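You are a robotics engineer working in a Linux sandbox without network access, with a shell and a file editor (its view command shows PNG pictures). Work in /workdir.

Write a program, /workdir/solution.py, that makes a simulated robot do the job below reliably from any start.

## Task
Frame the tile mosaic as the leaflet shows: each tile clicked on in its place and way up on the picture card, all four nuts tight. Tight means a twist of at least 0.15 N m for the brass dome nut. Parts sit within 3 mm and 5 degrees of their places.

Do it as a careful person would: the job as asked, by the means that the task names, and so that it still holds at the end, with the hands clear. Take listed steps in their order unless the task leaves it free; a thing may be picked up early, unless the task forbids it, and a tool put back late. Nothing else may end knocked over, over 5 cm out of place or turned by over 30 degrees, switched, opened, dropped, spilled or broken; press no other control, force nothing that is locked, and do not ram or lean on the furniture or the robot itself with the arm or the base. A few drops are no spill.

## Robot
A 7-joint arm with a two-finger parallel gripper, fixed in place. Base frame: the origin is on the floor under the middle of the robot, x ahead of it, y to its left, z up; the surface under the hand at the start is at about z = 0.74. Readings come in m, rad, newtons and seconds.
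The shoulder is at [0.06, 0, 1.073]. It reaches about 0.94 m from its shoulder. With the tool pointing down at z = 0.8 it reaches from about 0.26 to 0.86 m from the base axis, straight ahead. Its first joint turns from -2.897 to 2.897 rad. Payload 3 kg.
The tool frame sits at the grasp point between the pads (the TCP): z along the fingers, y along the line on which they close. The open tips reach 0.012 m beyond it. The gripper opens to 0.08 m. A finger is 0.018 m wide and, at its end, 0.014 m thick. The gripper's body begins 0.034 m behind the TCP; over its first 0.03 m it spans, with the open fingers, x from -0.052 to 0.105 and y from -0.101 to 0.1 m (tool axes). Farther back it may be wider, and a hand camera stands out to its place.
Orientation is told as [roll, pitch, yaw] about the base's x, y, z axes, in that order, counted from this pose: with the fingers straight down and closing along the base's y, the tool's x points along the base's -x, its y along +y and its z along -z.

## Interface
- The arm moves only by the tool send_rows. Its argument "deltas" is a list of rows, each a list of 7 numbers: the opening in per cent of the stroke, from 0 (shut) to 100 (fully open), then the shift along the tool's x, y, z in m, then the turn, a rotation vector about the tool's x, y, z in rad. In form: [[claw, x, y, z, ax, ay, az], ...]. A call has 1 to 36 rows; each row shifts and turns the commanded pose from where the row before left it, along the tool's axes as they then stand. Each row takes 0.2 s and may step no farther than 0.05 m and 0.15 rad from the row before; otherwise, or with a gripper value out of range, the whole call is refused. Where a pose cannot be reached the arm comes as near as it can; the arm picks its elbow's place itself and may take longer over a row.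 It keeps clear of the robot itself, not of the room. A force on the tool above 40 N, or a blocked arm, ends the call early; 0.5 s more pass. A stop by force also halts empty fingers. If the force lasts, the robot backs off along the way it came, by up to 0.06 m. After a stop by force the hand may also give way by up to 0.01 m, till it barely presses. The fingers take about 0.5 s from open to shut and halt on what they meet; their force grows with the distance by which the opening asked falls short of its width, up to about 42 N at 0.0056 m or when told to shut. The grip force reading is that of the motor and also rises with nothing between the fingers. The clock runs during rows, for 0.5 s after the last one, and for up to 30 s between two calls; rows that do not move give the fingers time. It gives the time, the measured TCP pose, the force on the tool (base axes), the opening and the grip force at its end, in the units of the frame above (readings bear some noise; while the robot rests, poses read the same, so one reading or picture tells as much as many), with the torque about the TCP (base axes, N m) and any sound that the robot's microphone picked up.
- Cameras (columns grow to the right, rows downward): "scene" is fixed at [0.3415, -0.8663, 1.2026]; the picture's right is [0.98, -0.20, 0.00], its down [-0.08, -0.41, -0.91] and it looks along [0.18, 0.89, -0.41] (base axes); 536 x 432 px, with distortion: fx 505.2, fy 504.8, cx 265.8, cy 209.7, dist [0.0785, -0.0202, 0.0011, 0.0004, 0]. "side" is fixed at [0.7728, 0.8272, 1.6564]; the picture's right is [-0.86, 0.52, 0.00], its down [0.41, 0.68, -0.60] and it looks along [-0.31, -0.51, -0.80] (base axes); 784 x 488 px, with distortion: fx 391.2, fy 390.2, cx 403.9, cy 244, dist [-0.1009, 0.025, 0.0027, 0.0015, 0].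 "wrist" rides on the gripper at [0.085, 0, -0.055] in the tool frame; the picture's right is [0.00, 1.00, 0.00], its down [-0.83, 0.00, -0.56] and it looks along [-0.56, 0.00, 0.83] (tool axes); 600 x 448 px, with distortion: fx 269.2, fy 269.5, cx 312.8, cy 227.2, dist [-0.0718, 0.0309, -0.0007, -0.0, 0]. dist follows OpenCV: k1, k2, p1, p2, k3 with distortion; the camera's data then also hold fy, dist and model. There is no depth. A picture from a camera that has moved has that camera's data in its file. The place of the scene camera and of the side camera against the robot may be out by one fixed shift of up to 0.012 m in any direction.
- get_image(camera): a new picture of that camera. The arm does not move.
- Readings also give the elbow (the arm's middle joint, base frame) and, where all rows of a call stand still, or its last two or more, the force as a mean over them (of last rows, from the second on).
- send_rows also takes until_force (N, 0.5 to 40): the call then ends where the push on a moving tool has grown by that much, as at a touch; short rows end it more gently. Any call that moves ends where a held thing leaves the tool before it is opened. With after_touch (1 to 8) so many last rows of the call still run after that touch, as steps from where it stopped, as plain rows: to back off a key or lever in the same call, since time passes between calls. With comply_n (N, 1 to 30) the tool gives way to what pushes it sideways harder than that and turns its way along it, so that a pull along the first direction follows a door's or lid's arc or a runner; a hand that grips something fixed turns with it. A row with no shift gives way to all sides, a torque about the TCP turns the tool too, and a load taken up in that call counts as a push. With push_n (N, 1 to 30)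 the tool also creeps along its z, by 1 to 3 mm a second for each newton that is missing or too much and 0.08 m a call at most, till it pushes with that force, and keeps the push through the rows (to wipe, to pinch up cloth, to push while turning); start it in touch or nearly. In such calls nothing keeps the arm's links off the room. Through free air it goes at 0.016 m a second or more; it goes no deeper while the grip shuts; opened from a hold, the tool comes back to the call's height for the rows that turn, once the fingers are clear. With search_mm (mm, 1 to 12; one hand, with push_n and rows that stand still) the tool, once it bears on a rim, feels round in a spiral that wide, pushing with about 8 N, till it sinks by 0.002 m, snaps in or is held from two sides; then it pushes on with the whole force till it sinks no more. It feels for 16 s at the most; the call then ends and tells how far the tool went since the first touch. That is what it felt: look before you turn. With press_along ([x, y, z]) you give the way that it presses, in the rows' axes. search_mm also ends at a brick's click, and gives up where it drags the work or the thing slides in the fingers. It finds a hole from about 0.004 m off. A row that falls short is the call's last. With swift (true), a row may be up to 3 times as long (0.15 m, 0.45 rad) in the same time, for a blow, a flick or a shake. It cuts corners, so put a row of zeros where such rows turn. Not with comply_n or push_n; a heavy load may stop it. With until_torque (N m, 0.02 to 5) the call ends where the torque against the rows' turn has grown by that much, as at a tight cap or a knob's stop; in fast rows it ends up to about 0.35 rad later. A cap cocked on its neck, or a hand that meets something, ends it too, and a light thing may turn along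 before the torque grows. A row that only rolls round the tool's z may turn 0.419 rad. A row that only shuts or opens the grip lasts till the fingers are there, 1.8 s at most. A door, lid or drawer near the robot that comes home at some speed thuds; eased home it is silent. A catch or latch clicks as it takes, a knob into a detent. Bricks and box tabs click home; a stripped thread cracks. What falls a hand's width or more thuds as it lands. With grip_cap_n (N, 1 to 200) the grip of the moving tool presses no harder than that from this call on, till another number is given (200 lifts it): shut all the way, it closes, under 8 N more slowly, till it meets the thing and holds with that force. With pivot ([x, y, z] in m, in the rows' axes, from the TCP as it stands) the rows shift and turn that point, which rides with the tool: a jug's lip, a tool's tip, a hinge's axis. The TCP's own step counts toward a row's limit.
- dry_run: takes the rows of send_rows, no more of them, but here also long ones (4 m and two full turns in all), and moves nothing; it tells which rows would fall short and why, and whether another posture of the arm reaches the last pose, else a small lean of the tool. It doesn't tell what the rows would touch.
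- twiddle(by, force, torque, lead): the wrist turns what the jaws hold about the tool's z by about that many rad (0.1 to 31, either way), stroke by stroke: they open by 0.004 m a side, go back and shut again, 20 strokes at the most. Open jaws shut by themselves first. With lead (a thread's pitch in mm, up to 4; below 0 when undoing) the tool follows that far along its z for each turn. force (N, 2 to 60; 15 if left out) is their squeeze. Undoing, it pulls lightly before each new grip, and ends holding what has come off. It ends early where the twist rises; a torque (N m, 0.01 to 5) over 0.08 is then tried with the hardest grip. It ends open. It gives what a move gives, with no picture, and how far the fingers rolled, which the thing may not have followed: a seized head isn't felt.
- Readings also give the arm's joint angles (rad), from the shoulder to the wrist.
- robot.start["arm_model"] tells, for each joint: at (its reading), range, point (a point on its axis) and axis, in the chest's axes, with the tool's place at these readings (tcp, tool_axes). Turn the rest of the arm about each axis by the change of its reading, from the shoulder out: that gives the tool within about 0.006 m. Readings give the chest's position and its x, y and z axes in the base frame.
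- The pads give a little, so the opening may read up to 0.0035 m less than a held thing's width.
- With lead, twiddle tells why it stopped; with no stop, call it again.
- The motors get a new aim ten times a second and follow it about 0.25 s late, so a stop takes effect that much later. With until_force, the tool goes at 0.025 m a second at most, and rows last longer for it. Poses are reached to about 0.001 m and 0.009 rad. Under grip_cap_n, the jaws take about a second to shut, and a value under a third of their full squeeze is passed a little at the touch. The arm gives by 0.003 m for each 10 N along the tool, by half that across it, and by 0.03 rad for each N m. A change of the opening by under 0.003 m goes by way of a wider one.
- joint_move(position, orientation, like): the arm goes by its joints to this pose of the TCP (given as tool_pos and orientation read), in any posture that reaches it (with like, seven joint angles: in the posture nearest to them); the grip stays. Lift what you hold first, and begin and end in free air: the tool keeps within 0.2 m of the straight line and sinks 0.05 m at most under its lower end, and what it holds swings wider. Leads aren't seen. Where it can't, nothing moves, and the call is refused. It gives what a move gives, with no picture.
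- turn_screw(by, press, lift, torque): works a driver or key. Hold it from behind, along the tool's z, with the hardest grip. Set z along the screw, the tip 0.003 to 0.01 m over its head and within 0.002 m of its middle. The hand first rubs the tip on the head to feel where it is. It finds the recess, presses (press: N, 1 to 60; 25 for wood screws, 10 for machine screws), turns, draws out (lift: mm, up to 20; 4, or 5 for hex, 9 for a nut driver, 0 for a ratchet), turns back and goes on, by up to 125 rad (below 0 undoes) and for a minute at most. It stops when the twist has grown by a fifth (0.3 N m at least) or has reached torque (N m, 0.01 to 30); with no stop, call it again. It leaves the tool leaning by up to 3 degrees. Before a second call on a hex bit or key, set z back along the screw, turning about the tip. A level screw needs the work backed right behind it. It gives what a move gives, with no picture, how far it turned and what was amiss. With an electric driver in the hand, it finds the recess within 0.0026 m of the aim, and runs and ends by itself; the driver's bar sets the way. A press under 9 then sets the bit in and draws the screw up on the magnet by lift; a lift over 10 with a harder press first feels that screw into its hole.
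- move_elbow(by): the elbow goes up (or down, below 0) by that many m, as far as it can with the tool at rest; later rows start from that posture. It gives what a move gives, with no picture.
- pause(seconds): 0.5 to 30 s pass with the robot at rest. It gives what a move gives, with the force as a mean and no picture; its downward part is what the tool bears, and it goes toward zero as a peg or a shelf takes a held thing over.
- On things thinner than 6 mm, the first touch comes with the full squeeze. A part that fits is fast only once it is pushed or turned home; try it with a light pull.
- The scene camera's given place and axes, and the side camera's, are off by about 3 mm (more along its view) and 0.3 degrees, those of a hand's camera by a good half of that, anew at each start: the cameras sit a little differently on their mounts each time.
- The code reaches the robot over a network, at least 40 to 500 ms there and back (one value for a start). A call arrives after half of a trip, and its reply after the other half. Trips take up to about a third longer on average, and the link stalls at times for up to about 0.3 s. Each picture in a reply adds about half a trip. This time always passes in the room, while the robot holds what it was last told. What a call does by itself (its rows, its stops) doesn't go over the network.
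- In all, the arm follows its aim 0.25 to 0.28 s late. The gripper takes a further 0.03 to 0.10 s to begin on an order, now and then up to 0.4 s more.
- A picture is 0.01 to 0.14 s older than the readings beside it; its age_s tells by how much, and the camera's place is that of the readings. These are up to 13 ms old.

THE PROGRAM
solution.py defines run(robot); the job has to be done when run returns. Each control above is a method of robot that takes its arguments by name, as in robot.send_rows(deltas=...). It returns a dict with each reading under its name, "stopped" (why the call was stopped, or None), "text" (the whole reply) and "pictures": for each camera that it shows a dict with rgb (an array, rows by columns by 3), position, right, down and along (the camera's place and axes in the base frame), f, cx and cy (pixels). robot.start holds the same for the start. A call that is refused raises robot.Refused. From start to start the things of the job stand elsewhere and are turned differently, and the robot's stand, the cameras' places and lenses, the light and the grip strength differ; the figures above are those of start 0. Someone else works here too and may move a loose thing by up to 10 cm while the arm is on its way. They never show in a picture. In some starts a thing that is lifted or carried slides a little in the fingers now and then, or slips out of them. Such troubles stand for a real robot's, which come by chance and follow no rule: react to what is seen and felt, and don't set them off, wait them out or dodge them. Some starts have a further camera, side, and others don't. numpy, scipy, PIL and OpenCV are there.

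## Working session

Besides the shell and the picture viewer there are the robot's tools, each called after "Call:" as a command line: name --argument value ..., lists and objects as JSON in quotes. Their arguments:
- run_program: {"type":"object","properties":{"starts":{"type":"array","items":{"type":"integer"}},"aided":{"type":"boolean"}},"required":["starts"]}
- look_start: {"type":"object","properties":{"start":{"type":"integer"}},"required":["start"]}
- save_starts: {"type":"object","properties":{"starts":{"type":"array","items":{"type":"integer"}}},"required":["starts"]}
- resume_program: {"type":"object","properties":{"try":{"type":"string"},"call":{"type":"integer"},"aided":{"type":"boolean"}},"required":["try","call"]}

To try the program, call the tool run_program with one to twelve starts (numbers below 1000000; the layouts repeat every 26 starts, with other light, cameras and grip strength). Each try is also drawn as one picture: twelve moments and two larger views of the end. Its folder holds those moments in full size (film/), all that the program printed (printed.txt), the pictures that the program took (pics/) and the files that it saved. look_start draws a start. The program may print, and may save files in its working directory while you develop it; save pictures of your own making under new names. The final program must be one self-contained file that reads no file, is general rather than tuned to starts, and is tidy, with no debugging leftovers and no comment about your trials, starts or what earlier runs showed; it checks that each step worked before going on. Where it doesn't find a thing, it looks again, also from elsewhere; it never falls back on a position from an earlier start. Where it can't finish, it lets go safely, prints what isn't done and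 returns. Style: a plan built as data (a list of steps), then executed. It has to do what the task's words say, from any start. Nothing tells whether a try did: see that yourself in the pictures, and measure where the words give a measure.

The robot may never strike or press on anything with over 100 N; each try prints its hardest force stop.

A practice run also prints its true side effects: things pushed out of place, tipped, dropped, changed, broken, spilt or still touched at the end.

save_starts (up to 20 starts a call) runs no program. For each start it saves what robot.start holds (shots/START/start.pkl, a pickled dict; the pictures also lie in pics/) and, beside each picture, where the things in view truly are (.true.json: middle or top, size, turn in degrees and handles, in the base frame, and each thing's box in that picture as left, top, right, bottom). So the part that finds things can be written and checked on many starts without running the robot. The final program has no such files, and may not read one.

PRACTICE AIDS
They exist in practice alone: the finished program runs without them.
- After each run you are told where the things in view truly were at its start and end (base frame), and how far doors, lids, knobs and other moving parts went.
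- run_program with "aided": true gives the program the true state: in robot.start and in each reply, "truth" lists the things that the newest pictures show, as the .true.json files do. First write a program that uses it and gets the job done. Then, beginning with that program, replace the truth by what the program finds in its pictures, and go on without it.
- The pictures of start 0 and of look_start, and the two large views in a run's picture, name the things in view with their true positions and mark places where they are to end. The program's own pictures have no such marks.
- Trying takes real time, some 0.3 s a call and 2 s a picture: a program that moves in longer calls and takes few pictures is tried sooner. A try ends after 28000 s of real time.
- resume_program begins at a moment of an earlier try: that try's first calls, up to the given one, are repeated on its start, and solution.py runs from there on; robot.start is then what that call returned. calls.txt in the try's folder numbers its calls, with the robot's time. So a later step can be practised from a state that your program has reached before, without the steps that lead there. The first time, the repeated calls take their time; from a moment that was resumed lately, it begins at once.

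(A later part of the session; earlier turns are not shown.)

View /workdir/v/a.png

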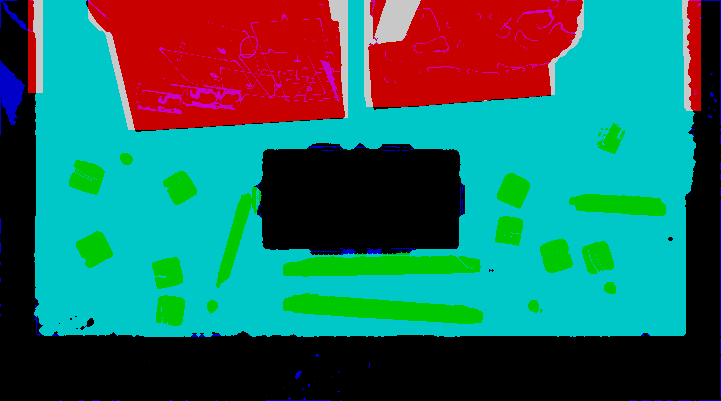

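```bash
cd /workdir && cat src/b_view.py src/d_arm.py src/z_dev.py
```

```text
# ---------------------------------------------------------------- pictures

class Eye:
    """Calibration of the wrist camera: its true mount, and the shift of its reported place against the tool's."""

    def __init__(self):
        self.mount = CAMERA
        self.shifts = []
        self.shift = np.zeros(3)

    def view(self, picture, reading):
        view = View(self, picture, reading["width"])
        self.shifts.append((view.reported @ inverse(CAMERA))[:3, 3] - reading["tool_pos"])
        self.shift = np.median(self.shifts, axis=0)
        return view


def read_pixels(image, pixels):
    """The image, interpolated at pixel coordinates of any shape."""
    flat = np.clip(pixels, -1e4, 1e4).reshape(-1, 2).astype(np.float32)
    padded = np.pad(flat, ((0, -len(flat) % 1024), (0, 0))).reshape(-1, 1024, 2)
    values = cv2.remap(image, padded, None, cv2.INTER_LINEAR, borderMode=cv2.BORDER_REPLICATE)
    return values.reshape(-1, *image.shape[2:])[:len(flat)].reshape(pixels.shape[:-1] + image.shape[2:])


class View:
    """One picture of the wrist camera."""

    def __init__(self, eye, picture, opening):
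        self.eye = eye
        self.rgb = np.asarray(picture["rgb"], np.float32)
        u, _, vt = np.linalg.svd(np.array([picture["right"], picture["down"], picture["along"]], float).T)
        self.reported = pose(picture["position"], u @ vt)
        self.focal = np.array([picture["f"], picture.get("fy", picture["f"])])
        self.centre = np.array([picture["cx"], picture["cy"]])
        self.distortion = np.array(picture.get("dist", np.zeros(5)), float)
        smooth = cv2.GaussianBlur(16 * np.sqrt(self.rgb), (0, 0), 0.6)
        self.slopes = [cv2.Scharr(smooth, -1, dx, 1 - dx, scale=1 / 32) for dx in (1, 0)]
        self.clear = self.clear_of_hand(opening)

    @property
    def tool(self):
        return pose(-self.eye.shift) @ self.reported @ inverse(CAMERA)

    @property
    def camera(self):
        return self.tool @ self.eye.mount

    def clear_of_hand(self, opening):
        """Mask of the pixels that neither the fingers nor the gripper's body cover."""
        mask = np.zeros(self.rgb.shape[:2], np.uint8)
        mask[3:-3, 4:-3] = 1
        to_camera = inverse(self.eye.mount)
        inner = opening / 2 + 0.0015
        pieces = [lattice([-0.009, 0.009], [inner, inner + 0.0135], [0.0125, -0.011]),
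                  np.vstack([lattice([-0.0105, 0.0105], [inner + 0.002, inner + 0.016], [-0.009]),
                             lattice([-0.012, 0.012], [inner + 0.003, inner + 0.028], [-0.024, -0.04])])]
        for piece, side in itertools.product(pieces, (1, -1)):
            corners = self.pixels(apply(to_camera, piece * (1, side, 1)))
            cv2.fillConvexPoly(mask, cv2.convexHull(np.round(corners).astype(np.int32)), 0)
        mask[int(self.pixels(apply(to_camera, (0.019, 0, -0.034)))[1]):] = 0
        return mask

    def pixels(self, points):
        """Pixels of points given in the camera's frame."""
        depth = np.maximum(points[..., 2], 1e-3)
        x, y = points[..., 0] / depth, points[..., 1] / depth
        k1, k2, p1, p2, k3 = self.distortion
        r = np.minimum(x * x + y * y, 4.0)
        scale = 1 + r * (k1 + r * (k2 + r * k3))
        bent = [x * scale + 2 * p1 * x * y + p2 * (r + 2 * x * x), y * scale + p1 * (r + 2 * y * y) + 2 * p2 * x * y]
        return np.stack(bent, -1) * self.focal + self.centre

    def project(self, points):
        return self.pixels(apply(inverse(self.camera), points))

    def shows(self, pixels):
        return read_pixels(self.clear, np.round(pixels)) > 0

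    def sees(self, points):
        return self.shows(self.project(points))

    def colours(self, points, step):
        """Colours at points about a step apart, and which of the points are in sight."""
        pixels = self.project(points)
        seen = self.shows(pixels)
        ranges = np.linalg.norm(points[seen] - self.camera[:3, 3], axis=-1)
        spacing = step * self.focal[0] / np.median(ranges) if seen.any() else 1.0
        image = cv2.GaussianBlur(self.rgb, (0, 0), 0.4 * spacing) if spacing > 1.3 else self.rgb
        return read_pixels(image, pixels), seen

    def ray(self, pixels):
        """Directions, in the base frame, of the rays through pixels."""
        matrix = np.array([[self.focal[0], 0, self.centre[0]], [0, self.focal[1], self.centre[1]], [0, 0, 1]])
        ideal = cv2.undistortPoints(np.array(pixels, float).reshape(-1, 1, 2), matrix, self.distortion)[:, 0]
        return unit(np.c_[ideal, np.ones(len(ideal))]) @ self.camera[:3, :3].T


def plane(frame, xs, ys, z):
    """A raster of points at height z in the frame; its rows go with y and its columns with x."""
    return apply(frame, lattice(ys, xs, [z])[:, [1, 0, 2]]).reshape(len(ys), len(xs), 3)


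# ---------------------------------------------------------------- measuring by edges

def outline(view, edges, to_camera, solid, creases):
    """The edge samples of a body that the view shows: points in the body's frame and their normals in the picture.

    The solid, in the body's frame too, hides what lies behind it. Without edges the body is a nut.
    """
    eye = inverse(to_camera)[:3, 3]
    if edges is None:
        angles = np.linspace(0, 2 * np.pi, 48, endpoint=False)
        normals = np.c_[np.cos(angles), np.sin(angles)]
        points = NUT_SKIN[np.argmax(view.pixels(apply(to_camera, NUT_SKIN)) @ normals.T, axis=0)]
    else:
        facing = np.einsum("nfk,nk->nf", edges[:, 2:], unit(eye - edges[:, 0]))
        wanted = (facing.max(1) > 0.03) & ((facing.min(1) < 0.03) | (creases & (facing.min(1) > 0.25)))
        points, tangents = edges[wanted, 0], edges[wanted, 1]
        along = unit(view.pixels(apply(to_camera, points + 1e-4 * tangents)) - view.pixels(apply(to_camera, points)))
        normals = along[:, ::-1] * (1, -1)
    if not len(points):
        return points, normals
    keep = view.shows(view.pixels(apply(to_camera, points))) & ~hidden_by(solid, eye, points)
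    return points[keep], normals[keep]


def edge_strength(view, pixels, normals):
    """How sharply the colour changes along the normals."""
    along = normals[..., ::-1] * (1, -1)
    slope = sum(read_pixels(image, pixels + side * along) * normals[..., axis, None]
                for side in (-1.2, 0, 1.2) for axis, image in enumerate(view.slopes))
    return np.linalg.norm(slope, axis=-1) / 3


def nearest_edges(view, pixels, normals, reach):
    """For each pixel the offset along its normal to the best edge within reach, and whether there is one."""
    offsets = np.linspace(-1, 1, 25) * reach[:, None]
    strength = edge_strength(view, pixels[:, None] + offsets[..., None] * normals[:, None], normals[:, None])
    peaks = (strength[:, 1:-1] >= strength[:, :-2]) & (strength[:, 1:-1] > strength[:, 2:])
    merit = peaks * strength[:, 1:-1] * np.exp(-1.5 * np.linspace(-1, 1, 25)[1:-1] ** 2)
    rows, best = np.arange(len(pixels)), merit.argmax(1) + 1
    near = np.clip(strength - 0.7 * strength[rows, best, None], 0, None)
    near *= np.abs(offsets - offsets[rows, best, None]) < 1.3
    offset = (near * offsets).sum(1) / (near.sum(1) + 1e-9)
    found = (merit.max(1) > 0) & (strength[rows, best] > 3.0)
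    return offset, found & view.shows(pixels + offset[:, None] * normals)


def fit_edges(views, edges, to_camera, spread, reaches, solid=()):
    """The parameters that lay a body's edges on those in the views, and the share of them that is confirmed.

    to_camera(parameters, view) is the body's pose in that camera; spread is each parameter's prior deviation from 0;
    reaches are the distances, in m, over which edges are sought in one round after the other.
    """
    spread = np.array(spread, float)
    free = np.flatnonzero(spread)
    values, support = np.zeros(len(spread)), 0.0
    for reach in reaches:
        matches, sought = [], 0
        for view in views:
            frame = to_camera(values, view)
            points, normals = outline(view, edges, frame, solid, creases=reach < 0.002)
            if len(points):
                seen = apply(frame, points)
                pixels = view.pixels(seen)
                window = np.maximum(reach * view.focal[0] / seen[:, 2], 2.0)
                offset, found = nearest_edges(view, pixels, normals, window)
                target = (pixels * normals).sum(1) + offset
                matches.append((view, points[found], normals[found], target[found], window[found]))
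                sought += len(points)
        if sum(len(match[1]) for match in matches) < 12:
            return values, 0.0

        def misses(trial):
            return np.concatenate([(view.pixels(apply(to_camera(trial, view), points)) * normals).sum(1) - target
                                   for view, points, normals, target, _ in matches])

        scale = 0.25 * np.concatenate([match[4] for match in matches])
        for _ in range(4):
            miss = misses(values)
            slopes = np.array([(misses(values + 1e-5 * step) - miss) / 1e-5 for step in np.eye(len(values))[free]]).T
            weighted = slopes.T / (1 + (miss / scale) ** 2)
            values[free] -= np.linalg.solve(weighted @ slopes + np.diag(spread[free] ** -2),
                                            weighted @ miss + values[free] / spread[free] ** 2)
        support = np.sum(np.abs(misses(values)) < 1.0) / sought
    return values, support


LYING = (0.004, 0.004, 0, 0, 0, 0.1)
LOOSE = (0.004, 0.004, 0.004, 0.1, 0.1, 0.1)


def measure(views, part, spread=LYING, others=(), reaches=(0.004, 0.003, 0.0015, 0.001)):
    """The part with its pose fitted to the views; its quality is the share of its edges that they confirm."""
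    own = [part] if part.kind in RAILS else []
    solid = [(inverse(part.pose) @ frame, half) for other in [*own, *others] for frame, half in other.solid()]
    middle = pose(part.middle())
    about_middle = inverse(middle) @ part.pose
    change, support = fit_edges(views, part.kind.edges, lambda x, view: inverse(view.camera) @ middle @ nudge(x) @ about_middle,
                                spread, reaches, solid)
    return Part(part.kind, middle @ nudge(change) @ about_middle, support, part.cell)


# ---------------------------------------------------------------- the arm

class Trouble(Exception):
    """Something went wrong that a fresh attempt may mend."""


def hand_pose(position, yaw, lean=0.0, bank=0.0):
    """A pose of the tool. At yaw 0 the camera is on the side of -x; a lean swings the fingers toward its side."""
    return pose(position, Rotation.from_euler("xyz", (bank, lean, yaw)).as_matrix() @ TOOL_DOWN)


def hand_angles(tool):
    """Yaw, lean and bank of a pose of the tool."""
    return Rotation.from_matrix(tool[:3, :3] @ TOOL_DOWN).as_euler("xyz")[::-1].copy()


def bearing(point):
    return np.arctan2(point[1] - SHOULDER[1], point[0] - SHOULDER[0])


def unwound(roll):
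    middle = np.mean(ROLL_RANGE)
    return middle + wrap(roll - middle)


def roll_of(tool):
    return unwound(hand_angles(tool)[0] - bearing(tool[:3, 3]))


def stretch(tool):
    """The distance from the shoulder to the wrist."""
    x, y, z = apply(inverse(tool), SHOULDER) + (0, 0, WRIST_BACK)
    return np.hypot(z, np.hypot(x, y) - WRIST_ASIDE)


def reach_left(tool):
    """How much of the arm's length the pose leaves to spare; below 0 also where the wrist cannot turn that far."""
    x, y, _ = apply(inverse(tool), SHOULDER)
    outward = tool[:2, 2] @ unit(tool[:2, 3] - SHOULDER[:2])
    if outward > 0.68 or not ROLL_RANGE[0] + 0.15 < unwound(np.arctan2(y, x)) < ROLL_RANGE[1] - 0.15:
        return -1.0
    return min(ARM_LENGTH - stretch(tool), stretch(tool) - ARM_FOLDED)


def in_reach(tool, spare=0.007):
    return reach_left(tool) > spare


def route(start, goal, step=0.04):
    """Poses along the straight line to the goal, bent to stay within reach; the wrist rolls the way its range allows."""
    first, last = (np.r_[end[:3, 3], roll_of(end), hand_angles(end)[1:]] for end in (start, goal))
    count = max(np.linalg.norm(last[:3] - first[:3]) / step, np.linalg.norm(last[3:] - first[3:]) / 0.12)
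    states = np.linspace(first, last, int(count) + 2)
    out = states[:, :2] - SHOULDER[:2]
    ranges = np.linalg.norm(out, axis=1, keepdims=True)
    states[:, :2] = SHOULDER[:2] + unit(out) * np.maximum(ranges, min(0.38, ranges[0, 0], ranges[-1, 0]))
    poses = [hand_pose(state[:3], state[3] + bearing(state), *state[4:]) for state in states[1:]]
    longest = max(ARM_LENGTH - 0.015, stretch(start), stretch(goal))
    return [pose((*(-1.1 * max(stretch(tool) - longest, 0) * way), 0)) @ tool for tool, way in zip(poses, unit(out[1:]))]


class Arm:
    """Motions of the hand. Each is planned from the pose last read, which takes up what the joints' friction left."""

    def __init__(self, robot):
        self.robot = robot
        self.reading = robot.start
        self.claw = 100.0
        self.load = None    # the opening at which the jaws hold a part
        self.clicks = 0     # tiles heard to click on, less those heard to spring off

    @property
    def tool(self):
        return hand_pose(self.reading["tool_pos"], *self.reading["orientation"][::-1])

    @property
    def width(self):
        return self.reading["width"]

    def listen(self, reply):
        heard = str(reply.get("heard"))
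        self.clicks += heard.count("snap") - heard.count("pop")
        return reply

    def call(self, control, **arguments):
        """Run one of the robot's controls; returns why it stopped early, if it did."""
        try:
            self.reading = self.listen(getattr(self.robot, control)(**arguments))
        except self.robot.Refused as refusal:
            raise Trouble(f"the robot refused a move ({refusal})") from None
        if self.load and abs(self.width - self.load) > 0.004:
            self.load = None
            raise Trouble("the part has slipped from the jaws")
        return self.reading["stopped"]

    def still(self, count):
        return [[self.claw, 0, 0, 0, 0, 0, 0]] * count

    def follow(self, poses, rest=0, **options):
        """Pass through the poses, then rest for some rows; returns why it stopped early, if it did."""
        rows = []
        for here, there in zip([self.tool, *poses], poses):
            change = inverse(here) @ there
            count = int(max(np.linalg.norm(change[:3, 3]) / 0.048, np.linalg.norm(turn_of(change)) / 0.145)) + 1
            shift, turn = change[:3, 3] / count, turn_of(change) / count
            rows += [[self.claw, *(shift @ pose(turn=k * turn)[:3, :3]).tolist(), *turn.tolist()] for k in range(count)]
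        rows += self.still(rest)
        for first in range(0, len(rows), 36):
            stopped = self.call("send_rows", deltas=rows[first:first + 36], **options)
            if stopped:
                return stopped
        return None

    def move(self, *goals, rest=2, step=0.04):
        """Go through free air to one goal after the other."""
        poses = []
        for start, goal in zip([self.tool, *goals], goals):
            poses += poses[-1:] + route(start, goal, step)
        stopped = self.follow(poses, rest)
        miss = inverse(self.tool) @ goals[-1]
        if stopped or np.linalg.norm(miss[:3, 3]) > 0.012 or np.linalg.norm(turn_of(miss)) > 0.06:
            raise Trouble(f"the arm fell short ({stopped or 'out of reach'})")

    def unwind(self):
        """Near its own axis the shoulder may swing round; if it has, go high up and take the plain posture again."""
        if abs(self.reading["joint angles"][2]) < 1.6:
            return
        angle, roll = bearing(self.tool[:3, 3]), np.clip(roll_of(self.tool), -1.0, 2.5)
        high = hand_pose(SHOULDER + (0.48 * np.cos(angle), 0.48 * np.sin(angle), 0.06), angle + roll)
        self.follow(route(self.tool, raised(self.tool, 0.05)) + route(raised(self.tool, 0.05), high))
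        self.call("joint_move", position=high[:3, 3].tolist(), orientation=hand_angles(high)[::-1].tolist(),
                  like=[float(angle), 0.0, 0.0, 1.8, 0.0, 1.3, float(-roll)])

    def settle(self, goal, within=0.0005):
        """Go to a pose nearby and correct the hand's place until it is there."""
        for _ in range(4):
            if (apart(self.tool, goal) < within and abs(self.tool[2, 3] - goal[2, 3]) < 0.0015
                    and abs(wrap(yaw_of(self.tool) - yaw_of(goal))) < 10 * within):
                return
            self.move(goal, step=0.02)

    def sink(self, depth, step, force):
        """Go straight down until the push grows by the force; tells whether it met something."""
        return bool(self.follow(route(self.tool, raised(self.tool, -depth), step), until_force=force))

    def rise(self, height, step=0.01):
        self.move(raised(self.tool, height), rest=0, step=step)

    def roll(self, angle, step, **options):
        """Turn about the tool's axis, following the thread; returns why it stopped early, if it did."""
        count = int(abs(angle) / step) + 1
        row = [self.claw, 0, 0, float(THREAD_PITCH * angle / (2 * np.pi * count)), 0, 0, float(angle / count)]
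        return self.call("send_rows", deltas=[row] * count, **options)

    def set_jaws(self, opening, **options):
        self.claw = float(np.clip(100 * opening / STROKE, 0, 100))
        if self.call("send_rows", deltas=self.still(1), **options):
            self.call("send_rows", deltas=self.still(1))

    def grip(self, force):
        self.set_jaws(0, grip_cap_n=force)

    def picture(self):
        return self.listen(self.robot.get_image(camera="wrist"))["pictures"]["wrist"]




# ================= dev hooks
import gzip, sys, pickle, time, traceback
np.set_printoptions(precision=4, suppress=True, linewidth=220)
_LOG = []
def _short(k, a):
    d = dict(a)
    if 'deltas' in d:
        r = np.array(d.pop('deltas')); d['n'] = len(r); d['claw'] = round(r[-1, 0] * .8, 1); d['sum'] = np.round(r[:, 1:4].sum(0) * 1e3, 1)
    return k[:4] + ' ' + ' '.join(f'{x}={y}' for x, y in d.items())
class Rec:
    def __init__(s, robot):
        s.r = robot; s.start = robot.start; s.Refused = robot.Refused; s.n = 0
        _LOG.append(('start', {}, s.strip(robot.start)))
    def strip(s, r):
        r = dict(r); r['pictures'] = {k: {a: b for a, b in v.items() if a != 'rgb'} for k, v in r.get('pictures', {}).items()}; return r
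    def __getattr__(s, k):
        def f(**a):
            l = getattr(s.r, k)(**a); s.n += 1
            _LOG.append((k, a, s.strip(l)))
            if 'tool_pos' in l:
                ex = {k: v for k, v in l.items() if k not in ['stopped', 'text', 't', 'tool_pos', 'orientation', 'force', 'moment', 'width', 'grip_force', 'joint angles', 'elbow', "joints allow a turn about the tool's z of", 'chest position', 'chest axes', 'pictures', 'truth', 'arm_model', 'stops so far', 'mean force'] and not k.startswith('stopped')}
                print(f'  [{s.n}]', _short(k, a), '| t', l['t'], l['tool_pos'], l['orientation'], 'F', l.get('mean force', l['force']), 'M', l['moment'], 'w', l['width'], (l['stopped'] or '')[:90], ex or '')
            else:
                print(f'  [{s.n}]', k)
                for t in l.get('truth', []):
                    if t.get('tilt', 0) > 4: print('  TILT', t['name'], t['centre'], t['yaw'], t['tilt'])
            return l
        return f
def devrun(robot, fn):
    out = sys.stdout; sys.stdout = open('log.txt', 'w'); t = time.time()
    try: fn(Rec(robot))
    except Exception: traceback.print_exc(file=sys.stdout); out.write(traceback.format_exc()[-600:])
    finally:
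        print('real', time.time() - t); sys.stdout.close(); sys.stdout = out; pickle.dump(_LOG, open('rec.pkl', 'wb'))
        for line in open('log.txt'):
            if line.startswith('!'): out.write(line[:260])
_attempt = attempt
def snapshot(job, what):
    b = job.bench; plain = lambda p: (p.kind.name, p.pose, p.cell)
    pickle.dump(dict(what=what, eye=vars(job.eye), clicks=job.arm.clicks, claw=job.arm.claw, done=[st.what for st in job.done], stray=plain(job.held.moved(job.arm.tool)) if job.held else job.stray and plain(job.stray), matcher=job.bench.matcher.cells,
                     bench={k: v for k, v in vars(b).items() if isinstance(v, np.ndarray)}, loose=[plain(p) for p in b.loose],
                     fitted={k.name: plain(p) for k, p in b.fitted.items()}), gzip.open(f'state_{job.arm.robot.n}.pkz', 'wb'))
def attempt(job, step):
    print('STEP', step.what, job.arm.robot.n)
    if job.bench and job.bench.matcher and not job.arm.load: snapshot(job, step.what)
    return _attempt(job, step)
_init = TileMatcher.__init__
def _keep(s, cells): _init(s, cells); s.cells = cells
TileMatcher.__init__ = _keep
def restore(robot, path):
    s = pickle.load(gzip.open(path)); job = Job(robot); plan = build_plan(); vars(job.eye).update(s['eye'])
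    kinds = {k.name: k for k in KINDS}; places = {st.place.name: st.place for st in plan if st.place}
    b = job.bench = Bench(s['bench']['frame']); vars(b).update(s['bench']); b.matcher = TileMatcher(s['matcher'])
    b.loose = [Part(kinds[k], p, 1, c) for k, p, c in s['loose']]
    b.fitted = {places[n]: Part(kinds[k], p, 1, c) for n, (k, p, c) in s['fitted'].items()}
    job.done = set(plan[:[st.what for st in plan].index(s['what'])]); job.arm.clicks = s['clicks']; job.arm.claw = s['claw']
    if s.get('stray'): k, p, c = s['stray']; job.stray = Part(kinds[k], p, 1, c); b.loose = [q for q in b.loose if np.abs(q.pose - p).max() > 1e-9]
    return job, plan
_run = run
def run(robot): devrun(robot, _run)
```

```bash
cd /workdir && cat src/c_spot.py; cat t45.py; cat t31.py; cat ex24.py
```

```text
# ---------------------------------------------------------------- spotting things

CELL = 0.002    # raster of the top-down resamplings


def box_mean(image, width, height=None):
    return cv2.blur(image, (int(width) | 1, int(height or width) | 1), borderType=cv2.BORDER_CONSTANT)


def disc(radius):
    return (np.hypot(*np.meshgrid(span(np.ceil(radius), 1), span(np.ceil(radius), 1))) <= radius).astype(np.uint8)


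def peaks(score, floor, radius):
    """Rows and columns of the local maxima above the floor, best first."""
    score = score.copy()
    while score.max() > floor:
        row, column = np.unravel_index(score.argmax(), score.shape)
        yield row, column
        cv2.circle(score, (int(column), int(row)), int(radius), float(floor), -1)


def tint(rgb):
    """Colours as log red over green, log green over blue and log green."""
    logs = np.log(np.maximum(rgb, 0) + 8)
    return np.stack([logs[..., 0] - logs[..., 1], logs[..., 1] - logs[..., 2], logs[..., 1]], -1)


def spot_board(view):
    """The board's pose by its ten light studs, its y pointing away from the robot; None unless all are in sight."""
    step = 0.003
    xs, ys = view.camera[0, 3] + span(0.6, step), view.camera[1, 3] + span(0.6, step)
    points = plane(np.eye(4), xs, ys, TABLE_GUESS + STUD_TOP)
    rgb, seen = view.colours(points, step)
    light = np.log(rgb.min(-1) + 8)
    inner, middle, outer = (box_mean(light, side) for side in (5, 9, 15))
    response = np.minimum(inner - (225 * outer - 81 * middle) / 144, 0.5) * seen
    response = cv2.dilate(response.astype(np.float32), disc(1))
    best, board = 0.2, None
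    for yaw in np.radians(np.arange(0, 180, 1.5)):
        shifts = np.round(apply(flat_pose(0, 0, 0, yaw), np.c_[STUDS, np.zeros(10)]) / step).astype(int)
        layers = np.array([np.roll(response, (-dy, -dx), (0, 1)) for dx, dy, _ in shifts])
        score = np.minimum(layers.mean(0), 2 * layers.min(0)).astype(np.float32)
        score = cv2.blur(score, (3, 3))
        if score.max() > best:
            best = score.max()
            x, y, _ = points[np.unravel_index(score.argmax(), score.shape)]
            away = (x - SHOULDER[0]) * -np.sin(yaw) + y * np.cos(yaw) > 0
            board = flat_pose(x, y, TABLE_GUESS, yaw if away else yaw - np.pi)
    return board


def read_card(view):
    """The ten cells of the picture card as small upright images, row by row; None if its grey panel is not in sight."""
    side, rim = 33, 4
    panel = lattice(np.arange(2 * side) + 0.5, np.arange(5 * side) + 0.5).reshape(2 * side, 5 * side, 2)[..., ::-1]
    from_middle = np.abs(panel % side - side / 2).max(-1)
    light = cv2.GaussianBlur(view.rgb.min(-1), (0, 0), 0.7)
    to_camera = view.camera[:3, :3]
    best, cells = 1.1, None
    for level in np.arange(50, 200, 8):
        dark = cv2.morphologyEx((light < level).astype(np.uint8), cv2.MORPH_OPEN, disc(1))
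        for contour in cv2.findContours(dark, cv2.RETR_LIST, cv2.CHAIN_APPROX_NONE)[0]:
            if cv2.contourArea(contour) < 8000 or not view.shows(contour[:, 0]).all():
                continue
            rays = view.ray(contour[:, 0]) @ to_camera
            hull = cv2.convexHull((view.focal[0] * rays[:, :2] / rays[:, 2:]).astype(np.float32))
            corners = cv2.approxPolyDP(hull, 0.03 * cv2.arcLength(hull, True), True)[:, 0]
            if len(corners) != 4 or cv2.contourArea(corners) < 0.9 * cv2.contourArea(hull):
                continue
            corners = upright_corners(np.c_[corners / view.focal[0], np.ones(4)], to_camera)
            mapping = cv2.getPerspectiveTransform(np.float32([(0, 0), (5, 0), (5, 2), (0, 2)]) * side, corners)
            ideal = cv2.perspectiveTransform(panel.astype(np.float32), mapping)
            image = read_pixels(cv2.GaussianBlur(view.rgb, (0, 0), 0.6), view.pixels(np.dstack([ideal, np.ones(ideal.shape[:2])])))
            gaps = (from_middle > side / 2 - rim + 1) & (box_mean(np.ones(from_middle.shape), 3) > 0.99)
            unlike = np.linalg.norm(tint(image) - np.median(tint(image)[gaps], axis=0), axis=-1)
            inside = (unlike * (from_middle < side / 2 - rim - 1)).reshape(2, side, 5, side).mean((1, 3))
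            contrast = inside.min() / unlike[gaps].mean()
            if contrast > best:
                best = contrast
                cells = [image[r * side + rim:(r + 1) * side - rim, c * side + rim:(c + 1) * side - rim]
                         for r in range(2) for c in range(5)]
    return cells


def upright_corners(rays, to_base):
    """The four rays to an upright rectangle, as ideal picture points from its top left corner clockwise."""
    if np.cross(rays[1] - rays[0], rays[2] - rays[1])[2] < 0:
        rays = rays[::-1]
    heights = unit(rays @ to_base.T)[:, 2]
    first = np.argmax(heights + np.roll(heights, -1))
    return np.roll(rays, -first, axis=0)[:, :2].astype(np.float32)


class TileMatcher:
    """Compares patches of a top-down resampling with the card's cells, turned every way."""
    REACH = 16
    YAWS = np.radians(np.arange(0, 360, 6))
    HUE_SHARE = 0.45    # how much of a patch's mean colour counts beside its pattern

    def __init__(self, cells):
        offsets = lattice(span(self.REACH, 1), span(self.REACH, 1))[:, ::-1]
        middle = (len(cells[0]) - 1) / 2
        masks, patterns = [], []
        for yaw in self.YAWS:
            local = offsets @ flat_pose(0, 0, 0, yaw)[:2, :2]
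            mask = np.abs(local).max(1) < middle - 0.4
            turned = np.array([read_pixels(np.sqrt(cell), middle + local * (1, -1)) for cell in cells])
            means = turned[:, mask].mean(1, keepdims=True)
            masks.append(mask)
            patterns.append(((turned - means) * mask[:, None]).reshape(len(cells), -1))
        self.masks, self.patterns = np.float32(masks), np.float32(patterns)
        self.counts = self.masks.sum(1)
        self.hues = self.hue(np.array([np.sqrt(cell).mean((0, 1)) for cell in cells]))
        self.norms = np.sqrt((self.patterns ** 2).sum(2) / self.counts[:, None] + (self.hues ** 2).sum(1))

    def hue(self, colour):
        return self.HUE_SHARE * (colour - colour.mean(-1, keepdims=True))

    def compare(self, rgb, rows, columns):
        """Likeness, up to 1, of the patches round these raster points, by point, yaw and cell."""
        padded = np.pad(np.sqrt(np.maximum(rgb, 0)), [(self.REACH, self.REACH)] * 2 + [(0, 0)], "edge")
        windows = np.lib.stride_tricks.sliding_window_view(padded, (2 * self.REACH + 1,) * 2, (0, 1))
        patches = windows[rows, columns].reshape(len(rows), 3, -1)
        means = (patches @ self.masks.T / self.counts).transpose(0, 2, 1)
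        variance = (patches ** 2).sum(1) @ self.masks.T / self.counts - (means ** 2).sum(2)
        product = patches.transpose(0, 2, 1).reshape(len(rows), -1) @ self.patterns.reshape(-1, patches[0].size).T
        product = product.reshape(len(rows), len(self.YAWS), -1) / self.counts[:, None] + self.hue(means) @ self.hues.T
        norms = np.sqrt(np.maximum(variance, 0) + (self.hue(means) ** 2).sum(2) + 0.3)
        return product / norms[..., None] / self.norms

    def spot(self, rgb, allowed):
        """(row, column, yaw, likeness, cell) of every tile in the allowed part of the raster."""
        roots = np.sqrt(np.maximum(rgb, 0))
        busy = (box_mean(roots ** 2, 13) - box_mean(roots, 13) ** 2).sum(-1) > 1.0
        rows, columns = 2 * np.array(np.nonzero((busy & allowed)[::2, ::2]))
        score = np.zeros(allowed.shape, np.float32)
        for start in range(0, len(rows), 2000):
            chunk = rows[start:start + 2000], columns[start:start + 2000]
            score[chunk] = self.compare(rgb, *chunk).max((1, 2))
        for row, column in peaks(score, 0.62, 7):
            near = np.clip(lattice(span(2, 1), span(2, 1)).astype(int) + (row, column), 0, np.array(score.shape) - 1)
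            likeness = self.compare(rgb, *near.T)
            best, yaw, cell = np.unravel_index(likeness.argmax(), likeness.shape)
            yield *near[best], self.YAWS[yaw], likeness.max(), cell

    def face(self, view, tile):
        """Likeness, by yaw and cell, of what the view shows where the tile's face should be."""
        steps = span(self.REACH * CELL, CELL)
        rgb, _ = view.colours(plane(tile.pose, steps, steps, TILE_HEIGHT), CELL)
        return self.compare(rgb, [self.REACH], [self.REACH])[0]

    def contradicts(self, view, tile):
        """Whether the view plainly shows another tile at this one's pose, or shows it another way up."""
        likeness = self.face(view, tile)
        return likeness.max() > max(0.7, likeness[[-1, 0, 1], tile.cell].max() + 0.08)


def brownness(tints):
    brown = np.exp(-(((tints[..., 0] - 0.29) / 0.19) ** 2 + ((tints[..., 1] - 0.25) / 0.3) ** 2) ** 2)
    return brown * (tints[..., 2] < -0.12)


def spot_rails(brown, seen, kinds=RAILS):
    """(kind, row, column, yaw, score) of the bars in a raster of brownness."""
    brown = np.float32(brown * seen)
    labels = cv2.connectedComponents(cv2.dilate(np.uint8(box_mean(brown, 5) > 0.6), disc(5)))[1]
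    for label in range(1, labels.max() + 1):
        spots = np.argwhere(labels == label)
        middle, reach = (spots.min(0) + spots.max(0)) / 2, int(np.hypot(*np.ptp(spots, axis=0)) / 2) + 10
        piece = brown * (labels == label)
        while piece.sum() > 500:
            found = best_bar(piece, np.float32(seen), middle, reach, kinds)
            if found[4] < 0.62:
                break
            yield found
            kind, row, column, yaw, _ = found
            bar = cv2.boxPoints(((float(column), float(row)), (kind.size[0] / CELL + 8, 17), float(np.degrees(yaw))))
            cv2.fillConvexPoly(piece, np.round(bar).astype(np.int32), 0)


def best_bar(brown, seen, middle, reach, kinds):
    best = (None, 0, 0, 0, 0)
    for yaw in np.radians(np.arange(0, 180, 1.5)):
        turn = flat_pose(0, 0, 0, yaw)[:2, :2]
        to_raster = np.c_[turn, middle[::-1] - turn @ (reach, reach)]
        level, sight = (cv2.warpAffine(image, to_raster, (2 * reach + 1,) * 2, flags=cv2.INTER_LINEAR | cv2.WARP_INVERSE_MAP)
                        for image in (brown, seen))
        beyond = box_mean(level + 1 - sight, 7, 7)
        core = cv2.GaussianBlur(level, (1, 17), 0, sigmaY=3)
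        for kind in kinds:
            cells = kind.size[0] / CELL
            ends = np.maximum(*(np.roll(beyond, side * int(cells / 2 + 6), 1) for side in (1, -1)))
            score = box_mean(core, cells, 1) - 0.35 * ends + (0.06 if kind is LONG_RAIL else 0)
            if score.max() > best[4]:
                row, column = np.unravel_index(score.argmax(), score.shape)
                best = (kind, *(to_raster @ (column, row, 1))[::-1], yaw, score.max())
    return best


def brassiness(tints):
    return np.clip((tints[..., 1] - 0.2) / 0.3, 0, 1) * (tints[..., 0] > -0.1) * (tints[..., 0] < 0.45 * tints[..., 1])


def spot_nuts(brass, allowed, floor=0.45, apart_from_brass=2.0):
    """(row, column, yaw, score) of the discs in a raster of brassiness."""
    inner = np.pad(disc(5), 7).astype(np.float32)
    ring = (disc(12) - np.pad(disc(8), 4)).astype(np.float32)
    score = cv2.filter2D(np.float32(brass), -1, inner / inner.sum() - apart_from_brass * ring / ring.sum()) * allowed
    for row, column in peaks(score, floor, 9):
        yield row, column, 0.0, score[row, column]


def edge_field(rgb):
    """The edges of a raster as complex numbers of size up to 1, at twice the angle of their normals."""
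    roots = cv2.GaussianBlur(16 * np.sqrt(np.maximum(rgb, 0)), (0, 0), 0.7)
    slope = cv2.Scharr(roots, -1, 1, 0, scale=1 / 32) + 1j * cv2.Scharr(roots, -1, 0, 1, scale=1 / 32)
    return (slope ** 2).sum(-1) / ((np.abs(slope) ** 2).sum(-1) + 60)


def spot_outlines(field, allowed, length, width):
    """(row, column, yaw, score) of the rectangles of this size in an edge field."""
    rows, columns = np.nonzero(allowed)
    along = np.linspace(-0.8, 0.8, 5)
    sides = np.array([along + 1j, along - 1j, 1 + 1j * along, -1 + 1j * along])
    sides = (sides.real * length + 1j * sides.imag * width) / (2 * CELL)
    padded = np.pad(field, 20).astype(np.complex64)
    score, best_yaw = np.zeros((2, *allowed.shape), np.float32)
    for yaw in np.radians(np.arange(0, 90 if length == width else 180, 6)):
        spots = np.round(sides * np.exp(1j * yaw))[..., None] + (20 + 20j)
        across = (padded * np.exp(-2j * yaw)).real[rows + spots.imag.astype(int), columns + spots.real.astype(int)]
        fit = np.maximum(across.mean(1) * [[-1], [-1], [1], [1]] + 0.1, 0).prod(0) ** 0.25
        better = fit > score[rows, columns]
        score[rows[better], columns[better]], best_yaw[rows[better], columns[better]] = fit[better], yaw
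    for row, column in peaks(score, 0.3, 6):
        yield row, column, best_yaw[row, column], score[row, column]


from drops import *
import sys
def st(path):
    eye,b,places=state(path); s=pickle.load(gzip.open(path)); kinds={k.name:k for k in KINDS}
    return eye,b,places,s
if __name__=='__main__':
    eye,b,places,s=st('runs/021_start117/state_420.pkz')
    k,p,c=s['stray']; print(k,p,len(b.loose))
    part=Part(SHORT_RAIL,p); b.loose.append(part)
    print([(f[:3,2],sz) for f,sz in stances(part)])
    G=list(grips_on(part,b.frame[2,3],(0,.3),[(0,0)])); print(len(G),sum(usable(b,t) for t,_,_ in G))
    print([finger_room(b.solid(part),t,w+.018) for t,w,_ in G[:3]])
    print([(q.kind.name,np.round(apply(inverse(b.frame),q.middle()),3)) for q in b.loose])
    for t,w,c in G[:1]+G[20:21]: print(t[:3,3],hand_angles(t),reach_left(t),reach_left(raised(t,HOVER)),b.stand_clearance(apply(t,HAND)),roll_of(t))
    print(np.round(b.stand_foot[360::12],3))
    for n in (18,20,14,16,22):
        try: print(n,np.round(st(f'runs/021_start117/state_{n}.pkz')[1].stand_foot[360::12],3))
        except Exception: pass
    cv2.imwrite('v/a.png',np.uint8(np.dstack([b.bare,b.table,b.YS[:,None]>b.stand_foot])*200)[::-1])
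from drops import *
import time,sys,io,contextlib,multiprocessing as mp
cv2.setNumThreads(1)
D=list(drops())
def f(i):
    name,b,place,views,at,t=D[i]; t0=time.time(); o=io.StringIO()
    with contextlib.redirect_stdout(o): p=locate_stray(b,views,Part(place.kind,pose(at),cell=place.cell))
    c=np.array(t['centre']) if t else None
    r=None if p is None else (np.round((p.middle()-c)*1e3,1).tolist() if t else np.round(apply(inverse(b.frame),p.middle())*1e3).tolist(),'tilt',round(np.degrees(tilt_of(p.pose))),t and t['tilt'],'yaw',t and round(wrap(np.degrees(yaw_of(p.pose))-t['yaw'],360)),round(float(p.quality),2))
    return f"{i} {place.kind.name} t={time.time()-t0:.1f} {r}"+('\n'+o.getvalue().rstrip() if len(sys.argv)>1 else '')
for r in mp.Pool(2).imap(f,list(map(int,sys.argv[1:])) or range(len(D))): print(r)
def inject(robot, chance):
    rng=np.random.default_rng(10000+round(robot.start['tool_pos'][0]*1e4)); plain=Job.set_on; seen=set()
    def set_on(job,seat,lead):
        arm,b=job.arm,job.bench; key=(job.held.kind.name,len(b.fitted))
        if key not in seen and rng.random()<chance[job.held.kind]:
            goal=raised(b.board@seat@inverse(job.held.pose),CARRY-seat[2,3]); arm.unwind()
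            poses=route(arm.tool,goal); n=max(rng.integers(len(poses)),1); f=arm.call
            def call(c,deltas,**o):
                for r in deltas[-2:]: r[0]=min(100,(job.held.kind.size[1]+.012)/.0008)
                return f(c,deltas=deltas,**o)
            seen.add(key); print('! INJECT',key,robot.n); arm.call=call
            try: arm.follow((poses+[poses[-1]]*2)[:n+2][:36])
            finally: del arm.call
        seen.add(key)
        return plain(job,seat,lead)
    Job.set_on=set_on
def fn(robot):
    inject(robot,{TILE:.15,LONG_RAIL:.5,SHORT_RAIL:.5,NUT:.6}); _run(robot)
def run(robot): devrun(robot,fn)
```

```bash
cd /workdir && cat pic.py drops.py replay.py; grep -n -E "STEP|^!|stray|^   \[" runs/035_start139/log.txt | tail -70 | cut -c1-160
```

```text
import sys,cv2,numpy as np
from replay import load
# pic.py run:call[:x0,y0,x1,y1] ... -> v/a.png
ims=[];C={}
for a in sys.argv[1:]:
    f=a.split(':'); L=C.setdefault(f[0],None) or load('runs/'+f[0]); C[f[0]]=L; n=int(f[1])
    while 'wrist' not in L[n][2]['pictures']: n+=1
    im=L[n][2]['pictures']['wrist']['rgb'][...,::-1].copy()
    if len(f)>2: x0,y0,x1,y1=map(int,f[2].split(',')); im=cv2.resize(im[y0:y1,x0:x1],(600,448),interpolation=cv2.INTER_CUBIC)
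    cv2.putText(im,f'{f[0][-7:]}:{n}',(5,15),0,.5,(0,255,255)); ims.append(im)
if len(ims)%2 and len(ims)>1: ims.append(ims[0]*0)
cv2.imwrite('v/a.png',np.vstack([np.hstack(ims[i:i+2]) for i in range(0,len(ims),2)]))
from core import *
from replay import load
import glob,gzip,pickle
def state(path):
    s=pickle.load(gzip.open(path)); eye=Eye(); vars(eye).update(s['eye'])
    kinds={k.name:k for k in KINDS}; places={st.place.name:st.place for st in build_plan() if st.place}
    b=Bench(s['bench']['frame']); vars(b).update(s['bench']); b.matcher=TileMatcher(s['matcher'])
    b.loose=[Part(kinds[k],p,1,c) for k,p,c in s['loose']]
    b.fitted={places[n]:Part(kinds[k],p,1,c) for n,(k,p,c) in s['fitted'].items()}
    return eye,b,places
NAMES=['red','orange','yellow','green','teal','purple','pink','white','blue','black']
def drops(pattern='runs/016_start*'):
    for d in sorted(glob.glob(pattern)):
        L=None
        for l in open(d+'/log.txt'):
            if l.startswith('DROP'):
                L=L or load(d); f=l.split(); n0,n1=int(f[1]),int(f[2]); eye,b,places=state(f'{d}/state_{n0}.pkz'); place=places[' '.join(f[3:-3])]
                views=[eye.view(L[n][2]['pictures']['wrist'],L[n-1][2]) for n in range(n0,n1+1) if 'wrist' in L[n][2]['pictures']]
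                at=apply(b.frame,(float(f[-2]),float(f[-1]),0))
                key=NAMES[place.cell] if place.kind is TILE else place.kind.name.split()[0]
                T=[t for t in L[n1][2]['truth'] if key in t['name']]
                t=min(T,key=lambda t:np.linalg.norm(t['centre']-at),default=None)
                yield f'{d[-7:]}:{n0}',b,place,views,at,t
if __name__=='__main__':
    ims=[]
    for name,b,place,views,at,t in drops():
        print(len(ims),name,place.kind.name,place.cell,len(views),None if t is None else (np.round(apply(inverse(b.frame),t['centre'])*1e3).tolist(),t['tilt'],'moved',round(np.hypot(*(t['centre']-at)[:2])*1e3)))
        c=np.array(t['centre']) if t else at+(0,0,.02); v=views[1]; x,y=v.project(c); h=130 if place.kind in RAILS else 60
        im=cv2.resize(cv2.getRectSubPix(np.uint8(v.rgb),(2*h,2*h),(float(x),float(y))),(170,170),interpolation=cv2.INTER_CUBIC)
        cv2.putText(im,str(len(ims)),(3,14),0,.5,(255,255,0)); ims.append(im)
    while len(ims)%7: ims.append(ims[0]*0)
    cv2.imwrite('v/a.png',np.vstack([np.hstack(ims[i:i+7]) for i in range(0,len(ims),7)])[...,::-1])
import glob, pickle, cv2, numpy as np
def load(d):
    L=pickle.load(open(d+'/rec.pkl','rb'))
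    files=iter(sorted(glob.glob(d+'/pics/*_wrist.png'),key=lambda f:int(f.split('/')[-1].split('_')[0])))
    for n,(k,a,r) in enumerate(L):
        if 'wrist' in r['pictures']: p=r['pictures']['wrist']; p['file']=next(files); p['rgb']=cv2.imread(p['file'])[...,::-1].copy()
    return L
def views(d,eye):
    out={}
    for n,(k,a,r) in enumerate(load(d)):
        if 'tool_pos' in r: last=r
        if 'wrist' in r['pictures']: out[n]=eye.view(r['pictures']['wrist'],last)
    return out
class End(BaseException): pass
class Replay:
    class Refused(Exception): pass
    def __init__(s,d,stop=None): s.L=load(d); s.start=s.L[0][2]; s.n=0; s.stop=stop
    def __getattr__(s,k):
        def f(**a):
            s.n+=1
            if s.n>=len(s.L) or s.L[s.n][0]!=k or s.n==s.stop: raise End(f'at {s.n}: wanted {k}')
            return s.L[s.n][2]
        return f
333:stray 0.87 [-414.0107  -78.5709    7.1855] 0.03 False True
366:STEP click on tile 4 of the bottom row 248
392:   [-459.  -40.    6.] 0.02 0.97
394:stray 0.97 [-459.4198  -39.8521    6.6948] 0.02 False True
405:! click on tile 4 of the bottom row: the part has slipped from the jaws
406:STEP click on tile 4 of the bottom row 277
416:   [-88. -35.  37.] 0.01 0.98
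418:stray 0.98 [-87.8332 -35.4599  36.5581] 0.01 False False
444:   [-279.   60.    6.] 0.0 0.93
446:stray 0.93 [-279.4763   59.9495    6.0527] 0.0 False True
488:STEP look the tiles over 337
504:STEP lay the top rail 342
519:! INJECT ('long rail', 10) 354
521:! lay the top rail: the part has slipped from the jaws
522:STEP lay the top rail 355
532:   [23.  9. 40.] 0.01 0.94
533:stray 0.94 [22.8641  8.8097 39.508 ] 0.01 False False
562:   [ 182. -158.    9.] 0.0 0.91
563:stray 0.91 [ 181.9758 -158.3628   10.5957] 0.0 False True
591:STEP lay the bottom rail 408
620:   [  22. -158.   10.] 0.0 0.94
621:stray 0.94 [  22.1525 -158.014    10.338 ] 0.0 False True
649:STEP lay the left rail 452
693:! lay the left rail: the short rail does not go down into its place
694:STEP lay the left rail 478
713:   [-261.    1.    9.] 0.01 0.89
714:stray 0.89 [-261.0279    1.2052   10.1211] 0.01 False True
742:STEP lay the right rail 514
755:! INJECT ('short rail', 13) 524
757:! lay the right rail: the part has slipped from the jaws
758:STEP lay the right rail 525
769:   [317.  -7.   9.] 0.01 0.92
770:stray 0.92 [317.4709  -7.2598  10.5358] 0.01 False True
805:STEP put on the bottom left nut 557
815:! INJECT ('nut', 14) 564
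817:! put on the bottom left nut: the part has slipped from the jaws
818:STEP put on the bottom left nut 565
829:   [-267. -174.    9.] 0.05 0.99
830:stray 0.99 [-266.7739 -174.0123    8.0311] 0.05 False True
855:STEP tighten the bottom left nut 592
912:STEP put on the top right nut 647
922:! INJECT ('nut', 15) 654
924:! put on the top right nut: the part has slipped from the jaws
925:STEP put on the top right nut 655
940:   [36. 48. 29.] 2.39 0.76
954:   [-13.   2.  15.] 1.62 0.76
955:stray 0.76 [-13.4654   2.0215  15.308 ] 1.62 False False
956:! put on the top right nut: the nut cannot be gripped where it lies
957:STEP put on the top right nut 674
971:   [11. 64.  9.] 1.62 0.8
985:   [  4. 103.   2.] 1.54 0.9
986:stray 0.9 [  3.8031 102.7855  10.7942] 1.54 False False
987:! put on the top right nut: the nut cannot be gripped where it lies
988:STEP put on the top right nut 692
1002:   [  2. 102.   3.] 1.63 0.84
1003:stray 0.84 [  1.7909 102.1518  11.0244] 1.63 False False
1004:! put on the top right nut: the nut cannot be gripped where it lies
1005:STEP put on the top right nut 701
1019:   [  1. 101.   1.] 1.54 0.86
1020:stray 0.86 [  1.2422 100.5166  10.8594] 1.54 False False
1021:! put on the top right nut: the nut cannot be gripped where it lies
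1022:STEP put on the top right nut 710
1036:   [  0. 102.   2.] 1.53 0.83
1037:stray 0.83 [  0.322  102.3464  11.1861] 1.53 False False
1038:! put on the top right nut: the nut cannot be gripped where it lies
1039:STEP put on the top right nut 719
1053:   [ -2. 102.   3.] 2.4 0.82
1054:stray 0.82 [ -1.6266 102.3548  10.0194] 2.4 False False
1055:! put on the top right nut: the nut cannot be gripped where it lies
1056:! Not done: put on the top right nut; tighten the top right nut; put on the bottom right nut; tighten the bottom right nut; put on the top left nut; tighte
```

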